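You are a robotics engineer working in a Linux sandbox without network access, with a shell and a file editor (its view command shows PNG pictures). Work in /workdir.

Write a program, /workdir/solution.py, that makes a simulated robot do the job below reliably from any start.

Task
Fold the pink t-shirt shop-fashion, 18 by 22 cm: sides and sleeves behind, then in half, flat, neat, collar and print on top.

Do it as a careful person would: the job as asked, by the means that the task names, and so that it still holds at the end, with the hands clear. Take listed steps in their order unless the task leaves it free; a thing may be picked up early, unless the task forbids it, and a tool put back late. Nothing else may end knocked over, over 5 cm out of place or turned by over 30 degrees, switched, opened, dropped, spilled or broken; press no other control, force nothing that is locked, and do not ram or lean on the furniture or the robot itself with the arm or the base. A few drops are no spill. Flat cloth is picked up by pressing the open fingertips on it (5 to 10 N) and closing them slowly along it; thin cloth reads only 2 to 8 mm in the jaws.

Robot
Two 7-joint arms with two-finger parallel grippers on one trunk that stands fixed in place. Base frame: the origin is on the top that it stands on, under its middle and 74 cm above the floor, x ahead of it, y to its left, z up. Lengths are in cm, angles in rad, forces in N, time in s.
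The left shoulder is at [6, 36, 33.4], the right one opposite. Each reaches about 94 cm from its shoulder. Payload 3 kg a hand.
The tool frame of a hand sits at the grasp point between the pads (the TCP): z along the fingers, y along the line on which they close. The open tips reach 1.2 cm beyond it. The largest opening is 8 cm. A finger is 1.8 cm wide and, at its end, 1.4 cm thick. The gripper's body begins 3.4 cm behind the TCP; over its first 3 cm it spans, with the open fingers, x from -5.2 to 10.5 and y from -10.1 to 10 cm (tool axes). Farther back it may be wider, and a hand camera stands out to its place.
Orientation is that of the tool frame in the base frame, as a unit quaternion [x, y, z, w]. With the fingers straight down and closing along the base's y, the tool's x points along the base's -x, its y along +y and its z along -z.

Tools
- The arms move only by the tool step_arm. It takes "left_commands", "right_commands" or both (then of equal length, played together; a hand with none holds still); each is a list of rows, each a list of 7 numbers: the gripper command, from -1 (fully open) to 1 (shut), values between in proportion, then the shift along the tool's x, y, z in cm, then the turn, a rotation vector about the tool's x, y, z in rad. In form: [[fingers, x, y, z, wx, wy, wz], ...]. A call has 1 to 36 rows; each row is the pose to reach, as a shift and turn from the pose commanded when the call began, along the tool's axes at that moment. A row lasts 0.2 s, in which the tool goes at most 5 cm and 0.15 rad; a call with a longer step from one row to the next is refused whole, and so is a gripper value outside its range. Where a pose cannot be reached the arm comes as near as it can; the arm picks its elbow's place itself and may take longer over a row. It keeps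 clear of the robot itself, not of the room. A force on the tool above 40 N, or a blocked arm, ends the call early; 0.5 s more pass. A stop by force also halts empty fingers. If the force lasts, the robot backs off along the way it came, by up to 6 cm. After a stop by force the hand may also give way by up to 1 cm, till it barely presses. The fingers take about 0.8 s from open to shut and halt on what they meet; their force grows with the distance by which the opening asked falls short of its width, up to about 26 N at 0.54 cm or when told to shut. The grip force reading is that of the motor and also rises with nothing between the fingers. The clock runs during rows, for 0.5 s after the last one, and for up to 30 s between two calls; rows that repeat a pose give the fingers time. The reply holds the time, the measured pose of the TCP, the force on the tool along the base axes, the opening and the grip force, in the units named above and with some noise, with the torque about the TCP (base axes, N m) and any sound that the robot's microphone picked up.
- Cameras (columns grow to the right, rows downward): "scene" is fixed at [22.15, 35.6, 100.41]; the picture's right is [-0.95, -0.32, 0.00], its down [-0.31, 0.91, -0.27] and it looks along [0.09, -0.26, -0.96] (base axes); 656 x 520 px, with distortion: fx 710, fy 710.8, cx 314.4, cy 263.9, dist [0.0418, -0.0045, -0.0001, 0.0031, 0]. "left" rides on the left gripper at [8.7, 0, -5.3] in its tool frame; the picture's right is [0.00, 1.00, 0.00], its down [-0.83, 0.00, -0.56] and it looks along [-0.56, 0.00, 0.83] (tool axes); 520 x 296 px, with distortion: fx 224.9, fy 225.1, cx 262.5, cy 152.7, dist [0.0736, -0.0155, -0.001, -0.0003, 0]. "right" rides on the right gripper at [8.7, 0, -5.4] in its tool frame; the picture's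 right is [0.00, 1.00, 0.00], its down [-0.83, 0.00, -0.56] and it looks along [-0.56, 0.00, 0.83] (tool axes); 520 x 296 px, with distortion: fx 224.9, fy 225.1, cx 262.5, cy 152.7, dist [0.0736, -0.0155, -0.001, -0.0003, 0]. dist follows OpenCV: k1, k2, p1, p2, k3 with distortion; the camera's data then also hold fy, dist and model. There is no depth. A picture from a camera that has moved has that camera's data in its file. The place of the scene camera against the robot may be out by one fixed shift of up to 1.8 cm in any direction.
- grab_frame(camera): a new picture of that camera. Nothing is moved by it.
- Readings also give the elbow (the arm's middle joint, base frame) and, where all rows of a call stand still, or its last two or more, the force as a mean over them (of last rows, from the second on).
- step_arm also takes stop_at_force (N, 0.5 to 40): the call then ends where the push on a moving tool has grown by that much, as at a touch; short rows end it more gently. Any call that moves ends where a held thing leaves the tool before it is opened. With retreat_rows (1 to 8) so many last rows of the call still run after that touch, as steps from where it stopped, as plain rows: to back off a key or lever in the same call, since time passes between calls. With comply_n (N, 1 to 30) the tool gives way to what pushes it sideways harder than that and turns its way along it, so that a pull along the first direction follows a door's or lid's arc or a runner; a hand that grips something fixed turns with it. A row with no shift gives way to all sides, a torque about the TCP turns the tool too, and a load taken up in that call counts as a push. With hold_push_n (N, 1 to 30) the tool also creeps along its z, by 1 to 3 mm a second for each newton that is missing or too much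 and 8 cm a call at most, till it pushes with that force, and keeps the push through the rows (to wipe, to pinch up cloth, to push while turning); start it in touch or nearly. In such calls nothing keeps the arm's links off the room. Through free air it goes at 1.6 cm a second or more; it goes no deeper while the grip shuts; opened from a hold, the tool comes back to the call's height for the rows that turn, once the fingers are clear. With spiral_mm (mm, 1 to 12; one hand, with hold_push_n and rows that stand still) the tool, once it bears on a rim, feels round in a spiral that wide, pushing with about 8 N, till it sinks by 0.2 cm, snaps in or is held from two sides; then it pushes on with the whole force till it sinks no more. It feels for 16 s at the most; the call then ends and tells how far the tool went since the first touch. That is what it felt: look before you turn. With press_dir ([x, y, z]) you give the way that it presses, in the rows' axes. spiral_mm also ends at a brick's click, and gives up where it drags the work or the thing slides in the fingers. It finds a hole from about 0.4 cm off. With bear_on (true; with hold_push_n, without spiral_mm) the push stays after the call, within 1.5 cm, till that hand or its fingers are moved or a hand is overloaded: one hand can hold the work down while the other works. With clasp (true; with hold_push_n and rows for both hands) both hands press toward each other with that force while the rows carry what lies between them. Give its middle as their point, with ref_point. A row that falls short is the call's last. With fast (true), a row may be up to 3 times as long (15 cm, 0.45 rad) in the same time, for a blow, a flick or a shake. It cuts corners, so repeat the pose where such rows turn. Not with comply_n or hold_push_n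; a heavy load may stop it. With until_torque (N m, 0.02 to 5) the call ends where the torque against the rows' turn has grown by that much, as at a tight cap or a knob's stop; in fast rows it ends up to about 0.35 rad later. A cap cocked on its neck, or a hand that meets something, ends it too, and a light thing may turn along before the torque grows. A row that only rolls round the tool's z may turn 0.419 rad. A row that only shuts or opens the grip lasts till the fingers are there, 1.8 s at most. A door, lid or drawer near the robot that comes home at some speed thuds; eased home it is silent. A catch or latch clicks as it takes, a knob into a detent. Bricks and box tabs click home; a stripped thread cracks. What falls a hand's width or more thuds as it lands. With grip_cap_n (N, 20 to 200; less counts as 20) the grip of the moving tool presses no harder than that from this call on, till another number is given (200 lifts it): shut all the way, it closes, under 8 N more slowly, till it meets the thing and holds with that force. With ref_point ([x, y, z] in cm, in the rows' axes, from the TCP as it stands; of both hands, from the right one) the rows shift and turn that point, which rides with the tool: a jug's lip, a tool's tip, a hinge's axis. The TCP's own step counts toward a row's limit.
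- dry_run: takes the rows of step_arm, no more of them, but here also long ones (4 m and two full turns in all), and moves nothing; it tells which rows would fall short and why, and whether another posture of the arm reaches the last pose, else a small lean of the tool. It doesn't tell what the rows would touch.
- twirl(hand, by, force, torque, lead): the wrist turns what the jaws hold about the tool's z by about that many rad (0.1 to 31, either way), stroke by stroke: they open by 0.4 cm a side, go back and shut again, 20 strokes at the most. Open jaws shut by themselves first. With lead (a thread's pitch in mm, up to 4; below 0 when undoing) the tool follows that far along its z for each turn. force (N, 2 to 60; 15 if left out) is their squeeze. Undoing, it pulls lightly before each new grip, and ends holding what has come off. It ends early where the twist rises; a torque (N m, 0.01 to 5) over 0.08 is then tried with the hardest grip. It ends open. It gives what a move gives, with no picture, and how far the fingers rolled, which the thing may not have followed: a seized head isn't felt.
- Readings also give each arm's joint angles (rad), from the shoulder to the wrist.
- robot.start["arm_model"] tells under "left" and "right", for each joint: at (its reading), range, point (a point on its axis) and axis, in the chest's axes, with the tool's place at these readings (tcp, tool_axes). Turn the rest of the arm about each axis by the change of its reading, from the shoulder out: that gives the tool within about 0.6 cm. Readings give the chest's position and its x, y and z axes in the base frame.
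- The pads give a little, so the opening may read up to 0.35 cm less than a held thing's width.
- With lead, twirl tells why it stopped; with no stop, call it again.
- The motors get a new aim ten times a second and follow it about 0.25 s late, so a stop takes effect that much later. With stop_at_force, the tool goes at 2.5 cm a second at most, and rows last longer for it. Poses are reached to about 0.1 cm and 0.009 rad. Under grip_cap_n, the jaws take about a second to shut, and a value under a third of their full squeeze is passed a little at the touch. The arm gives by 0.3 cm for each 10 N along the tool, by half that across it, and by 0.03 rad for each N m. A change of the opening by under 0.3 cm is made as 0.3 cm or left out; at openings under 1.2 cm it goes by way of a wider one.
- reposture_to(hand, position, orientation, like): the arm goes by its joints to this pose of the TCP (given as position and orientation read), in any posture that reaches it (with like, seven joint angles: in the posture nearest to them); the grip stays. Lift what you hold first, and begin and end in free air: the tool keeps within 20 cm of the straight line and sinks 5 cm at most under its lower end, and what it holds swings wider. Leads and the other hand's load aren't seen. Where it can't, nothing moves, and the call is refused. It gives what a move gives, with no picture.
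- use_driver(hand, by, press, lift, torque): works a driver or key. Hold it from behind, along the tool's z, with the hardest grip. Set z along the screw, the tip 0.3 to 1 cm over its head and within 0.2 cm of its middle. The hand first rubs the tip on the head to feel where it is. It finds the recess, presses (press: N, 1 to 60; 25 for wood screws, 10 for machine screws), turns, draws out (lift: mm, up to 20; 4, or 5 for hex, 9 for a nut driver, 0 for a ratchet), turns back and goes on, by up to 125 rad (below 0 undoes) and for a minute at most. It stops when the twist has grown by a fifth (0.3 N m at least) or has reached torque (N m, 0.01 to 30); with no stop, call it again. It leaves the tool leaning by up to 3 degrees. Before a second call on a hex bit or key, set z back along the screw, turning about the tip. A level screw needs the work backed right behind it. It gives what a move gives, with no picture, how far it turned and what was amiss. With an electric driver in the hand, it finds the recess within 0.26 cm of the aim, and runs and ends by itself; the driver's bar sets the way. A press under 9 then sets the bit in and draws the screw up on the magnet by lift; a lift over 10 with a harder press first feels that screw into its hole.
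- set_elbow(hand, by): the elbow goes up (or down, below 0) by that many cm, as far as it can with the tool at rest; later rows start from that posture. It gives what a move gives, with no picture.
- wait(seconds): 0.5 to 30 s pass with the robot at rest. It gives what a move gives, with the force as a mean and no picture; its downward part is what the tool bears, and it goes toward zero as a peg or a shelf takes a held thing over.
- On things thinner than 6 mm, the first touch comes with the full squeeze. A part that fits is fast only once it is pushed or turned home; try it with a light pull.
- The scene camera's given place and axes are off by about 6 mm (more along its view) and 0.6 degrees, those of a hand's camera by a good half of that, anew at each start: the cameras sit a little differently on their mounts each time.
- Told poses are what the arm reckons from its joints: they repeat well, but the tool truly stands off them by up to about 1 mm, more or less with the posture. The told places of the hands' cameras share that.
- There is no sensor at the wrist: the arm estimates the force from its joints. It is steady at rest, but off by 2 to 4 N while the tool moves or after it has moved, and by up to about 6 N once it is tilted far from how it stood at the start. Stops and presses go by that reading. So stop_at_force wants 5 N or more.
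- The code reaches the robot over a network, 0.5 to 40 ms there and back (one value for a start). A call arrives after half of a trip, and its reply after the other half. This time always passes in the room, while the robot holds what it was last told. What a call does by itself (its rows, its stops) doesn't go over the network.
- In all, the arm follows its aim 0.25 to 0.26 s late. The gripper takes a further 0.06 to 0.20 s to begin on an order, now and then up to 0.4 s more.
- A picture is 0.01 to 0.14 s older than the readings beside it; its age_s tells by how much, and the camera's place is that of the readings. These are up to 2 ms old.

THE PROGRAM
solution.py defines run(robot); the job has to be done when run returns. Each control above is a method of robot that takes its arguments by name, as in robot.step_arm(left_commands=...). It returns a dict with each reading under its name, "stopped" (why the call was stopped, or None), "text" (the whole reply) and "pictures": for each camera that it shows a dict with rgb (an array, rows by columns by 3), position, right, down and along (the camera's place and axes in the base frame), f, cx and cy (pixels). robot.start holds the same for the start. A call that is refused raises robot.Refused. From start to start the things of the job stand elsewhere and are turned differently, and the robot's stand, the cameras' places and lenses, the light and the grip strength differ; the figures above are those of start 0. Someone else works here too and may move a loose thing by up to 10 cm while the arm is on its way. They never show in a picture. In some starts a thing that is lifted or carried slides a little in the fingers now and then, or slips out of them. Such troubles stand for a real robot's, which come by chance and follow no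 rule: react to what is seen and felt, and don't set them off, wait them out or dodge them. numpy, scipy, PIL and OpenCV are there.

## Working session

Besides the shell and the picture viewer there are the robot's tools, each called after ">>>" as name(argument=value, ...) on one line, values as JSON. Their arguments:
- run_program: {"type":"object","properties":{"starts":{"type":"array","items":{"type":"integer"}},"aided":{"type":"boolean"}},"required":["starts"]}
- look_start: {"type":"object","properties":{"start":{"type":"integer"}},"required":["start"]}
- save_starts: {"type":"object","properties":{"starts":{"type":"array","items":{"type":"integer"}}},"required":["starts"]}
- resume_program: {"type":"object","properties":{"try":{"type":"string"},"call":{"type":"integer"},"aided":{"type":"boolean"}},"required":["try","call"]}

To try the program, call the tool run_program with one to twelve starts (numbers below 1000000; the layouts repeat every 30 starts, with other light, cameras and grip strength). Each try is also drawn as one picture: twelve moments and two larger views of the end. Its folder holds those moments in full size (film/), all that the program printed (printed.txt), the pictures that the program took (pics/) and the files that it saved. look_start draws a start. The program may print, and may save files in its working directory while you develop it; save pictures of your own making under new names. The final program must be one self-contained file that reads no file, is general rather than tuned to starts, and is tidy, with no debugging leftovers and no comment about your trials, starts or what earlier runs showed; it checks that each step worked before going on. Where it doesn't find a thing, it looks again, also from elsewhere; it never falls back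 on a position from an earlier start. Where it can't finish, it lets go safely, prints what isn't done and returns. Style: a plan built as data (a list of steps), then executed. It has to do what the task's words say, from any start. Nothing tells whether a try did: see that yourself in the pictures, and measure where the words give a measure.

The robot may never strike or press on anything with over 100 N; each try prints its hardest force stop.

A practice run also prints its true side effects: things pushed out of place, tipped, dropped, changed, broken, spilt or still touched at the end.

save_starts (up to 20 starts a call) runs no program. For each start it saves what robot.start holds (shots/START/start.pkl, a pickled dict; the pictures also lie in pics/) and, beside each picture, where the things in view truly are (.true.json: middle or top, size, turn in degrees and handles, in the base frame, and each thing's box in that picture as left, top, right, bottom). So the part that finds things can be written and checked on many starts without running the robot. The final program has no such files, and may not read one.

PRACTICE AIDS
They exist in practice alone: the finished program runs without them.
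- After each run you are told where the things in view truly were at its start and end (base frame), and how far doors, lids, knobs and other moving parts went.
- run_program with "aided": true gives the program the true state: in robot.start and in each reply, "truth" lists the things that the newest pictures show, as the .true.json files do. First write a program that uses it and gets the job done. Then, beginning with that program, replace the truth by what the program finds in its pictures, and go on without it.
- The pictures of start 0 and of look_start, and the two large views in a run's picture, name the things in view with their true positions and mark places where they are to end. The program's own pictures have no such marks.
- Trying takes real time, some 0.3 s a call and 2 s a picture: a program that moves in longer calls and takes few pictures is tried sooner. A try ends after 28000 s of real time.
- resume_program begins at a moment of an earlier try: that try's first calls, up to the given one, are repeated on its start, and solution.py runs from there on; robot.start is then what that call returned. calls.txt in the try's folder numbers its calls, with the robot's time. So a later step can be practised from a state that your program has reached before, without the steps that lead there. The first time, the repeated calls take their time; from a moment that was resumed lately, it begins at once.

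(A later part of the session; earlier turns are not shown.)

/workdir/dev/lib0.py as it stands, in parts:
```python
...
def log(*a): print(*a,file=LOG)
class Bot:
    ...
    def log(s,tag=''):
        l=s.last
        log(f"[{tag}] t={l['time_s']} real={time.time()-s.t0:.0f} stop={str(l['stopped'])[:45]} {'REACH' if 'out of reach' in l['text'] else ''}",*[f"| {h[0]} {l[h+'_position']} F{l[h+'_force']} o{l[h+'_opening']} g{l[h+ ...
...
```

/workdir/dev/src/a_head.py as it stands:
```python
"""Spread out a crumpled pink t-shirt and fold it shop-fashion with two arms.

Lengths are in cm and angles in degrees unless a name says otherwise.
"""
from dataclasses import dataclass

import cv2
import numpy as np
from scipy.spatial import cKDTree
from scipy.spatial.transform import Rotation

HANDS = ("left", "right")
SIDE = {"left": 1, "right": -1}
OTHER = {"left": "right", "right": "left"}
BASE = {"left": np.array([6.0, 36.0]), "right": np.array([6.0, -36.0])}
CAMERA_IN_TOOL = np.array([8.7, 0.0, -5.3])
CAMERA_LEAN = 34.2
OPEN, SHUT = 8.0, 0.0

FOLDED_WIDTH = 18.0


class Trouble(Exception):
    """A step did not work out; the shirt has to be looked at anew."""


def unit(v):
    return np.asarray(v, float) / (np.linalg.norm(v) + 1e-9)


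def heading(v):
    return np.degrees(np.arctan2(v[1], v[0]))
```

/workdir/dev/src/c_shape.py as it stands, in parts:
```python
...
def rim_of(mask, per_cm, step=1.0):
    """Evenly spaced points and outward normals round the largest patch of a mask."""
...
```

View /workdir/dev/v.png

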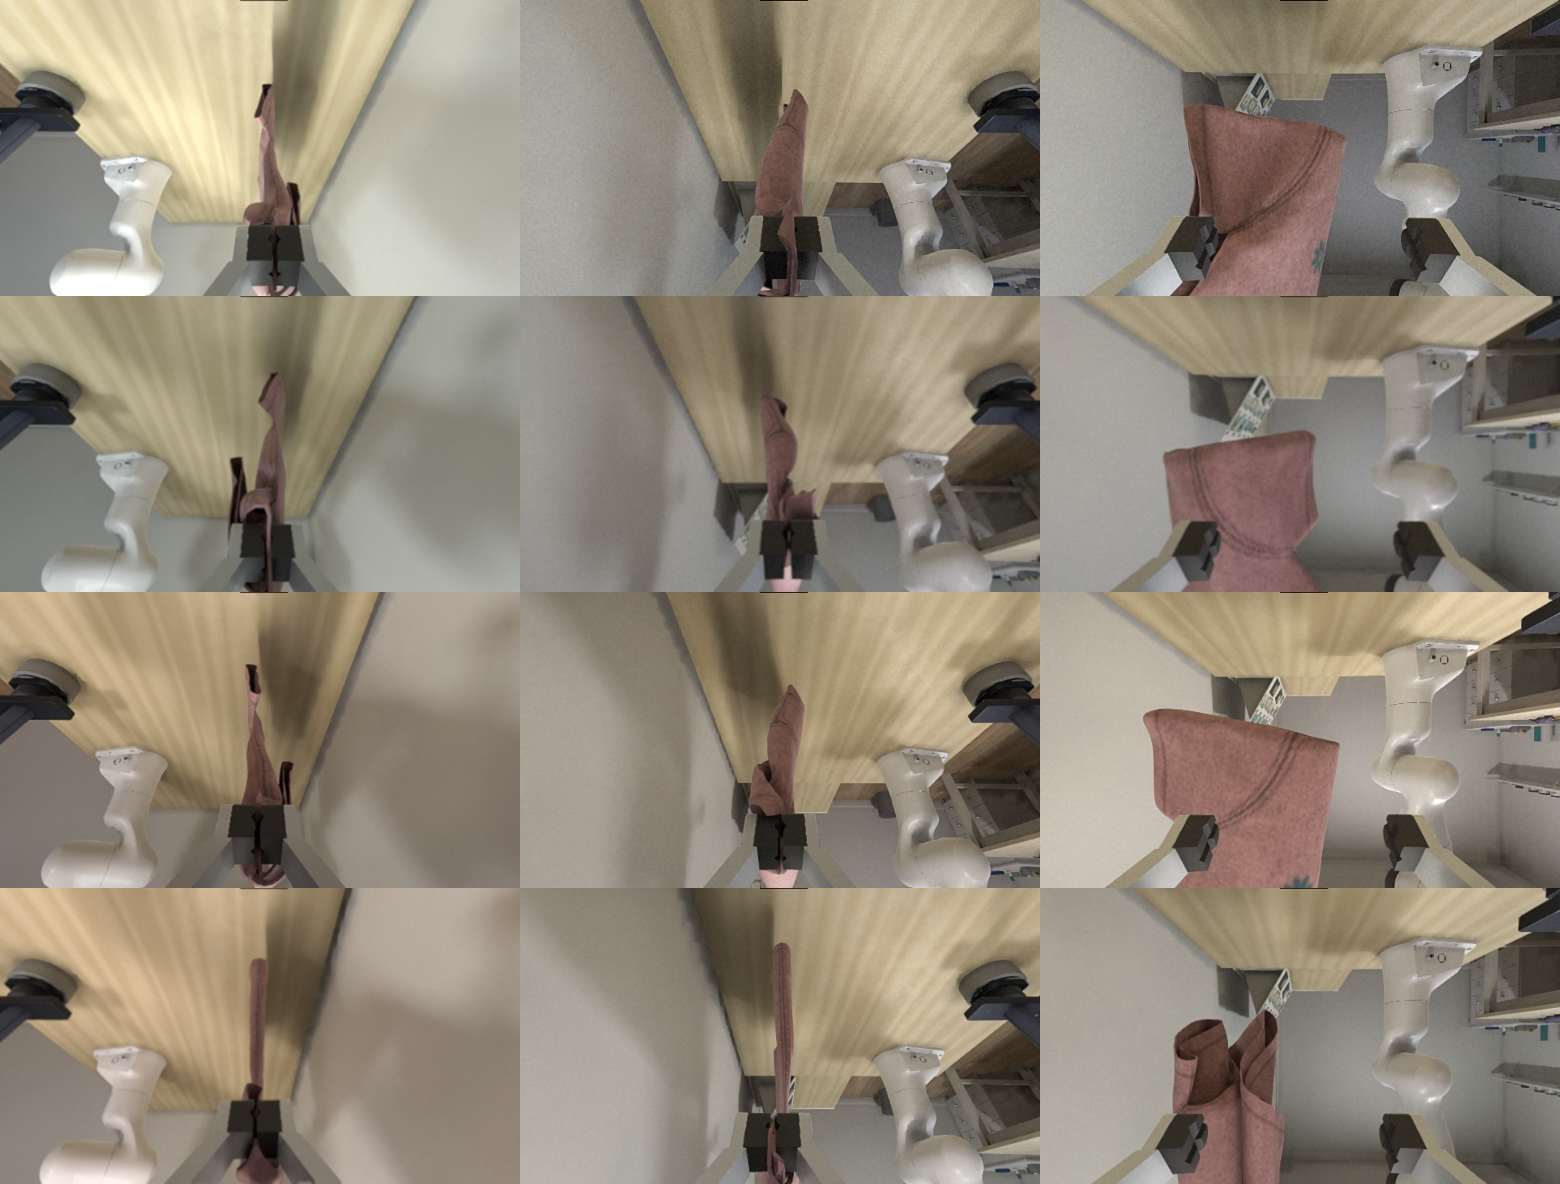

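View /workdir/dev/v2.png

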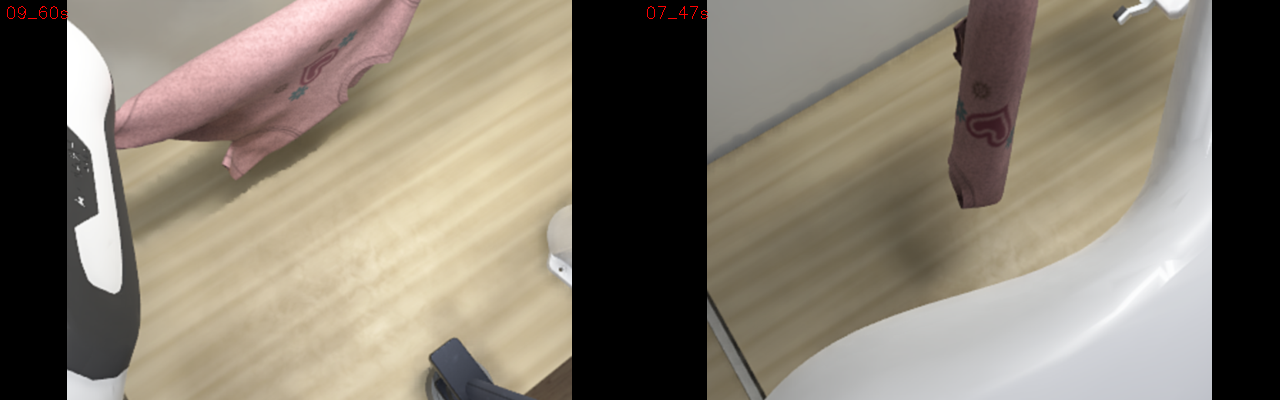

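```bash
cd /workdir/dev/src; cat > b_rig.py <<'E'


# ---------------------------------------------------------------- moving the hands

def tool_axes(yaw, pitch):
    """Fingers down and closing along y, turned by yaw, then tipped forward by pitch."""
    return Rotation.from_euler("ZY", [yaw, -pitch], degrees=True).as_matrix() @ np.diag([-1.0, 1.0, -1.0])


def aim(at=None, yaw=None, pitch=None, jaws=None):
    """A hand's aim: x, y, z, yaw, pitch and opening. What is left out stays as it is."""
    return np.array([*((None,) * 3 if at is None else at), yaw, pitch, jaws], float)


def camera_aim(at, yaw, tilt):
    """The aim that puts a hand's camera at a place, its view tilted up from straight down."""
    pitch = tilt - CAMERA_LEAN
    return aim(np.array(at) - tool_axes(yaw, pitch) @ CAMERA_IN_TOOL, yaw, pitch, OPEN)


class Rig:
    """The two arms, moved along straight legs between aims."""

    ROW_CM, ROW_DEG, CALL_ROWS = 4.5, 7.5, 36

    def __init__(self, robot):
        self.robot, self.reading = robot, robot.start
        self.jaws = {h: self.opening(h) if self.opening(h) > 1.2 else SHUT for h in HANDS}
        self.yaw = {h: 0.0 for h in HANDS}

    def at(self, hand):
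        return np.array(self.reading[hand + "_position"], float)

    def axes(self, hand):
        return Rotation.from_quat(self.reading[hand + "_orientation"]).as_matrix()

    def opening(self, hand):
        return self.reading[hand + "_opening"]

    def holds(self, hand):
        return self.jaws[hand] == SHUT and self.opening(hand) > 0.07

    def pose(self, hand):
        axes = self.axes(hand)
        yaw = self.yaw[hand] + (heading(axes[:, 1]) - 90 - self.yaw[hand] + 180) % 360 - 180
        pitch = np.degrees(np.arctan2(axes[:2, 2] @ direction(yaw), -axes[2, 2]))
        return aim(self.at(hand), yaw, pitch, self.jaws[hand])

    def trace(self, legs):
        """Each hand's pose for every row. A leg may also give its speed (cm a row) or its rows."""
        paths = {h: [self.pose(h)] for h in HANDS if any(h in leg for leg in legs)}
        for leg in legs:
            ways = {h: np.nan_to_num(leg.get(h, aim()) - path[-1]) for h, path in paths.items()}
            rows = max(max(np.linalg.norm(way[:3]) / leg.get("speed", self.ROW_CM),
                           np.linalg.norm(way[3:5]) / self.ROW_DEG) for way in ways.values())
            if leg.get("ease"):
                shares = (1 - np.cos(np.linspace(0, np.pi, int(rows * np.pi / 2) + 2)[1:])) / 2
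            else:
                shares = np.linspace(0, 1, max(int(np.ceil(rows)), leg.get("rows", 1)) + 1)[1:]
            for h, path in paths.items():
                path.extend(path[-1] + shares[:, None] * ways[h])
        return {h: path[1:] for h, path in paths.items()}

    def commands(self, hand, poses):
        at, axes = self.at(hand), self.axes(hand)
        return [[float(v) for v in (np.clip(1 - p[5] / 4, -1, 1), *axes.T @ (p[:3] - at),
                                    *Rotation.from_matrix(axes.T @ tool_axes(*p[3:5])).as_rotvec())]
                for p in poses]

    def move(self, *legs, **options):
        """Play the legs; a stop that was not asked for is trouble."""
        paths = self.trace(legs)
        for first in range(0, max(map(len, paths.values())), self.CALL_ROWS):
            part = {h: path[first:first + self.CALL_ROWS] for h, path in paths.items()}
            rows = {h + "_commands": self.commands(h, poses) for h, poses in part.items()}
            try:
                self.reading = self.robot.step_arm(**rows, **options)
            except self.robot.Refused as why:
                raise Trouble(f"a move was refused: {why}")
            for h, poses in part.items():
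                self.yaw[h], self.jaws[h] = poses[-1][3], round(poses[-1][5], 2)
            if self.reading["stopped"]:
                if "stop_at_force" in options:
                    return
                raise Trouble(str(self.reading["stopped"]))

    def reach(self, *legs):
        """Play the legs and make sure that the hands have arrived."""
        ends = {h: path[-1][:3] for h, path in self.trace(legs).items()}
        self.move(*legs)
        if any(np.linalg.norm(self.at(h) - end) > 1.0 for h, end in ends.items()):
            raise Trouble("a hand fell short of its aim")

    def picture(self, hand):
        return self.robot.grab_frame(camera=hand)["pictures"][hand]


# Outermost points of a hand, its camera and its wrist, in the tool frame.
HAND_HULL = np.array([(x, side * y, z) for x, y in ((4, 10.1), (-4, 10.1), (-5.2, 5), (10.5, 4.5))
                      for side in (1, -1) for z in (-3.4, -9)])
WRIST_IN_TOOL = np.array([0.0, 0.0, -21.0])


def room_left(hand, at, yaw, pitch, wall):
    """The least room that a hand low over the table has to the wall and to the robot itself."""
    axes = tool_axes(yaw, pitch)
    hull, wrist = (HAND_HULL @ axes.T)[:, :2] + at[:2], (axes @ WRIST_IN_TOOL)[:2] + at[:2]
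    to_bases = min(np.linalg.norm(hull - base, axis=1).min() for base in BASE.values())
    return min(wall - 1.5 - hull[:, 0].max(), wall - 8 - wrist[0], to_bases - 11,
               np.linalg.norm(hull, axis=1).min() - 10, np.linalg.norm(wrist - BASE[hand]) - 27,
               76 - np.linalg.norm(wrist - BASE[hand]))


def stance(hand, at, yaw, wall):
    """The yaw and pitch nearest to the given yaw and upright that leave the hand room."""
    def cost(choice):
        cramped = max(-room_left(hand, at, *choice, wall), 0)
        return abs(choice[0] - yaw) / 30 + abs(choice[1]) / 25 + 3 * cramped

    return min(((yaw + turn, pitch) for turn in range(-90, 91, 10) for pitch in (10, 0, -10, -20, -30)), key=cost)
E
cat > d_vision.py <<'E'


# ---------------------------------------------------------------- seeing

PER_CM = 4
ORIGIN = np.array([8.0, -66.0])
GRID = np.stack(np.meshgrid(np.arange(72 * PER_CM), np.arange(136 * PER_CM), indexing="ij"), -1) / PER_CM + ORIGIN


def lens(picture):
    matrix = [[picture["f"], 0, picture["cx"]], [0, picture.get("fy", picture["f"]), picture["cy"]], [0, 0, 1]]
    return np.array(matrix, float), np.array(picture.get("dist", np.zeros(5)), float)


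def camera_axes(picture):
    return np.array([picture["right"], picture["down"], picture["along"]], float)


def pixels_of(picture, points):
    """Where points show in a picture; those far out of its view come out below zero."""
    local = (points - picture["position"]) @ camera_axes(picture).T
    x, y = np.moveaxis(local[..., :2] / np.maximum(local[..., 2:], 1e-3), -1, 0)
    matrix, (k1, k2, p1, p2, k3) = lens(picture)
    r = np.minimum(x * x + y * y, 3)
    gain = 1 + k1 * r + k2 * r ** 2 + k3 * r ** 3
    bent = np.stack([x * gain + 2 * p1 * x * y + p2 * (r + 2 * x * x),
                     y * gain + 2 * p2 * x * y + p1 * (r + 2 * y * y)], -1)
    return np.where(r[..., None] < 3, bent * np.diag(matrix)[:2] + matrix[:2, 2], -9)


def rays_of(picture, pixels):
    flat = cv2.undistortPoints(np.asarray(pixels, float).reshape(-1, 1, 2), *lens(picture))[:, 0]
    rays = np.c_[flat, np.ones(len(flat))] @ camera_axes(picture)
    return rays / np.linalg.norm(rays, axis=1, keepdims=True)


def tint(rgb):
    """Redness and yellowness, which shade and brightness leave much as they are."""
    logs = np.log(cv2.GaussianBlur(rgb.astype(np.float32), (0, 0), 1.0) + 4)
    return logs[..., :2] - logs[..., 1:]


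def from_above(picture, height):
    """A hand camera's picture laid on the table's grid, and the cells that it shows clear of the fingers."""
    pixels = pixels_of(picture, np.dstack([GRID, np.full(GRID.shape[:2], height)])).astype(np.float32)
    column, row = pixels[..., 0], pixels[..., 1]
    rows, columns = picture["rgb"].shape[:2]
    between_fingers = (np.abs(column - picture["cx"]) < 55) & (row < rows - 3)
    shown = (column > 2) & (column < columns - 3) & (row > 5) & ((row < picture["cy"] + 48) | between_fingers)
    return cv2.remap(picture["rgb"], column, row, cv2.INTER_CUBIC), shown


def largest_patch(mask):
    """The largest patch of a mask, tidied and with its holes filled."""
    mask = cv2.morphologyEx(mask.astype(np.uint8), cv2.MORPH_OPEN, np.ones((3, 3), np.uint8))
    mask = cv2.morphologyEx(mask, cv2.MORPH_CLOSE, np.ones((3, 3), np.uint8))
    contours = cv2.findContours(mask, cv2.RETR_EXTERNAL, cv2.CHAIN_APPROX_NONE)[0]
    patch = np.zeros_like(mask)
    if contours:
        cv2.drawContours(patch, [max(contours, key=cv2.contourArea)], -1, 1, -1)
    return patch > 0


def is_pink(tints):
    """Pink, by tints that are measured against the table's."""
    red, yellow = tints[..., 0], tints[..., 1]
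    return (red > 0.06) & (yellow < -0.07) & (red - yellow > 0.19)


def table_tint(picture):
    rgb, shown = from_above(picture, 0.0)
    tints = tint(rgb)[shown & (np.abs(GRID - (36, 0)) < (20, 44)).all(-1) & (rgb.min(-1) > 30)]
    return np.median(tints[tints[:, 1] > np.median(tints[:, 1]) - 0.02], axis=0)


def wall_in(picture, table):
    """The x at which the table's colour ends, straight ahead of the camera."""
    rgb, shown = from_above(picture, 0.0)
    tints = tint(rgb) - table
    ahead = shown & (np.abs(GRID[..., 1] - picture["position"][1]) < 10)
    grey = (tints[..., 1] < -0.1) & (tints[..., 0] < 0.03) & ahead
    ended = grey.sum(1) >= 0.5 * ahead.sum(1)
    xs = GRID[:, 0, 0]
    return xs[np.argmax((ended & (xs > 50)) | (xs == xs[-1]))]


class View:
    """The shirt on the table, seen from above."""

    def __init__(self, pictures, tables):
        total, weights = 0, 1e-6
        for hand, picture in pictures.items():
            rgb, shown = from_above(picture, 0.5)
            weight = shown * np.exp(-np.sum((GRID - picture["position"][:2]) ** 2, -1) / 30 ** 2)
            total, weights = total + weight[..., None] * (tint(rgb) - tables[hand]), weights + weight
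        self.tints = total / weights[..., None]
        self.mask = largest_patch(is_pink(self.tints))
        self.area = self.mask.sum() / PER_CM ** 2
        self.depth = cv2.distanceTransform(self.mask.astype(np.uint8), cv2.DIST_L2, 5) / PER_CM

    @property
    def middle(self):
        return GRID[self.mask].mean(0)

    def print_area(self):
        """How much shows of the print's dark red and teal."""
        inside = self.depth > 1.0
        red, yellow = (self.tints[inside] - np.median(self.tints[inside], axis=0)).T
        return np.sum(((red > 0.3) & (yellow < -0.08)) | (red < -0.33)) / PER_CM ** 2

    def best_fit(self, shapes):
        rim, normals = rim_of(self.mask, PER_CM)
        return min((Fit(shape, rim + ORIGIN, normals, self.middle) for shape in shapes), key=lambda f: f.error)


def low_corners(picture, table):
    """Rays to the corners at the lower end of the hanging shirt, in a picture from the side."""
    tints = tint(picture["rgb"]) - table
    patch = largest_patch(is_pink(tints) | (tints[..., 0] > 0.15) & (tints[..., 1] < 0.02))
    if patch.sum() < 300:
        return np.zeros((0, 3))
    ring = max(cv2.findContours(patch.astype(np.uint8), cv2.RETR_EXTERNAL, cv2.CHAIN_APPROX_NONE)[0], key=len)
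    rays = rays_of(picture, ring)
    before, after = np.roll(rays, 10, 0), np.roll(rays, -10, 0)
    jut = rays - (before + after) / 2
    outside = pixels_of(picture, picture["position"] + rays + 0.02 * jut / np.linalg.norm(jut, axis=1)[:, None])
    column, row = np.clip(np.nan_to_num(outside).round().astype(int), 0, np.array(patch.shape[::-1]) - 1).T
    sharp = np.linalg.norm(jut, axis=1) / np.linalg.norm(after - before, axis=1).clip(0.02)
    sharp = np.where(~patch[row, column] & (jut[:, 2] < 0), sharp, 0)
    peak = (sharp > 0.15) & (sharp == np.max([np.roll(sharp, k) for k in range(-10, 11)], axis=0))
    corners = rays[peak & (rays[:, 2] < rays[:, 2].min() + 0.15)]
    return corners if len(corners) else rays[[np.argmin(rays[:, 2])]]


def crossing(origins, rays):
    """The point nearest to two rays, and the gap between them."""
    runs = np.linalg.lstsq(np.stack([rays[0], -rays[1]], 1), origins[1] - origins[0], rcond=None)[0]
    a, b = (origin + run * ray for origin, run, ray in zip(origins, runs, rays))
    return (a + b) / 2, np.linalg.norm(a - b)
E
python3 - <<'E'
import re
p='/workdir/dev/src/a_head.py'
s=open(p).read()
s=s.replace('''def heading(v):
    return np.degrees(np.arctan2(v[1], v[0]))
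''','''def heading(v):
    return np.degrees(np.arctan2(v[1], v[0]))


def direction(degrees):
    return np.array([np.cos(np.radians(degrees)), np.sin(np.radians(degrees))])
''')
open(p,'w').write(s)
E
cd ..; cat > load.py <<'E'
import os,glob,pickle,time,sys; os.chdir('/workdir/dev')
for _f in sorted(glob.glob('src/[a-f]_*.py')): exec(open(_f).read())
def pk(f): return pickle.load(open(f,'rb'))
def sheet(ims,cols,name='v.png'):
    ims=list(ims)
    while len(ims)%cols: ims.append(0*ims[0])
    cv2.imwrite(name,np.vstack([np.hstack(ims[i:i+cols]) for i in range(0,len(ims),cols)])[:,:,::-1])
E
cat > t1.py <<'E'
exec(open('/workdir/dev/load.py').read())
ims=[]
for d in sorted(glob.glob('../runs/008_*')):
    T={'right':table_tint(pk(d+'/snap_00.pkl')['right']),'left':table_tint(pk(d+'/snap_01.pkl')['left'])}
    out=[d[8:]]
    if os.path.exists(d+'/snap_15.pkl'):
        c=pk(d+'/snap_15.pkl'); V=View(c,T); out+=[wall_in(c['left'],T['left']),V.area,V.print_area()]
    V=View(pk(d+'/snap_01.pkl'),T); out+=[V.area,V.print_area()]
    print(out)
    for f in sorted(glob.glob(d+'/snap_*side.pkl'))[1::2]:
        (h,c),=pk(f).items(); r=low_corners(c,T[h]); im=c['rgb'].copy()
        for u in pixels_of(c,c['position']+r): cv2.circle(im,tuple(u.astype(int).tolist()),5,(0,255,0),1)
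        ims.append(im[::-1,::-1][30:,130:390])
sheet(ims,7)
E
python3 t1.py
```

```text
['008_start0', np.float64(63.0), np.float64(878.8125), np.float64(0.0), np.float64(321.0625), np.float64(0.0)]
['008_start1', np.float64(67.75), np.float64(914.25), np.float64(0.0), np.float64(328.5), np.float64(0.0)]
['008_start12', np.float64(72.25), np.float64(993.0625), np.float64(0.0), np.float64(338.375), np.float64(0.0)]
['008_start14', np.float64(72.75), np.float64(594.3125), np.float64(0.0), np.float64(329.25), np.float64(0.0)]
['008_start2', np.float64(74.0), np.float64(967.375), np.float64(0.0), np.float64(315.375), np.float64(0.0)]
['008_start27', np.float64(73.75), np.float64(866.75), np.float64(0.0), np.float64(334.0625), np.float64(0.0)]
['008_start3', np.float64(324.0625), np.float64(0.0)]
['008_start4', np.float64(74.5), np.float64(358.3125), np.float64(0.0), np.float64(322.5625), np.float64(0.0)]
['008_start5', np.float64(68.25), np.float64(445.5), np.float64(0.0), np.float64(328.0), np.float64(0.0)]
['008_start6', np.float64(73.25), np.float64(924.25), np.float64(0.0), np.float64(323.9375), np.float64(0.0)]
['008_start7', np.float64(325.625), np.float64(0.0)]
['008_start8', np.float64(67.5), np.float64(930.0), np.float64(0.0), np.float64(324.9375), np.float64(0.0)]
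```

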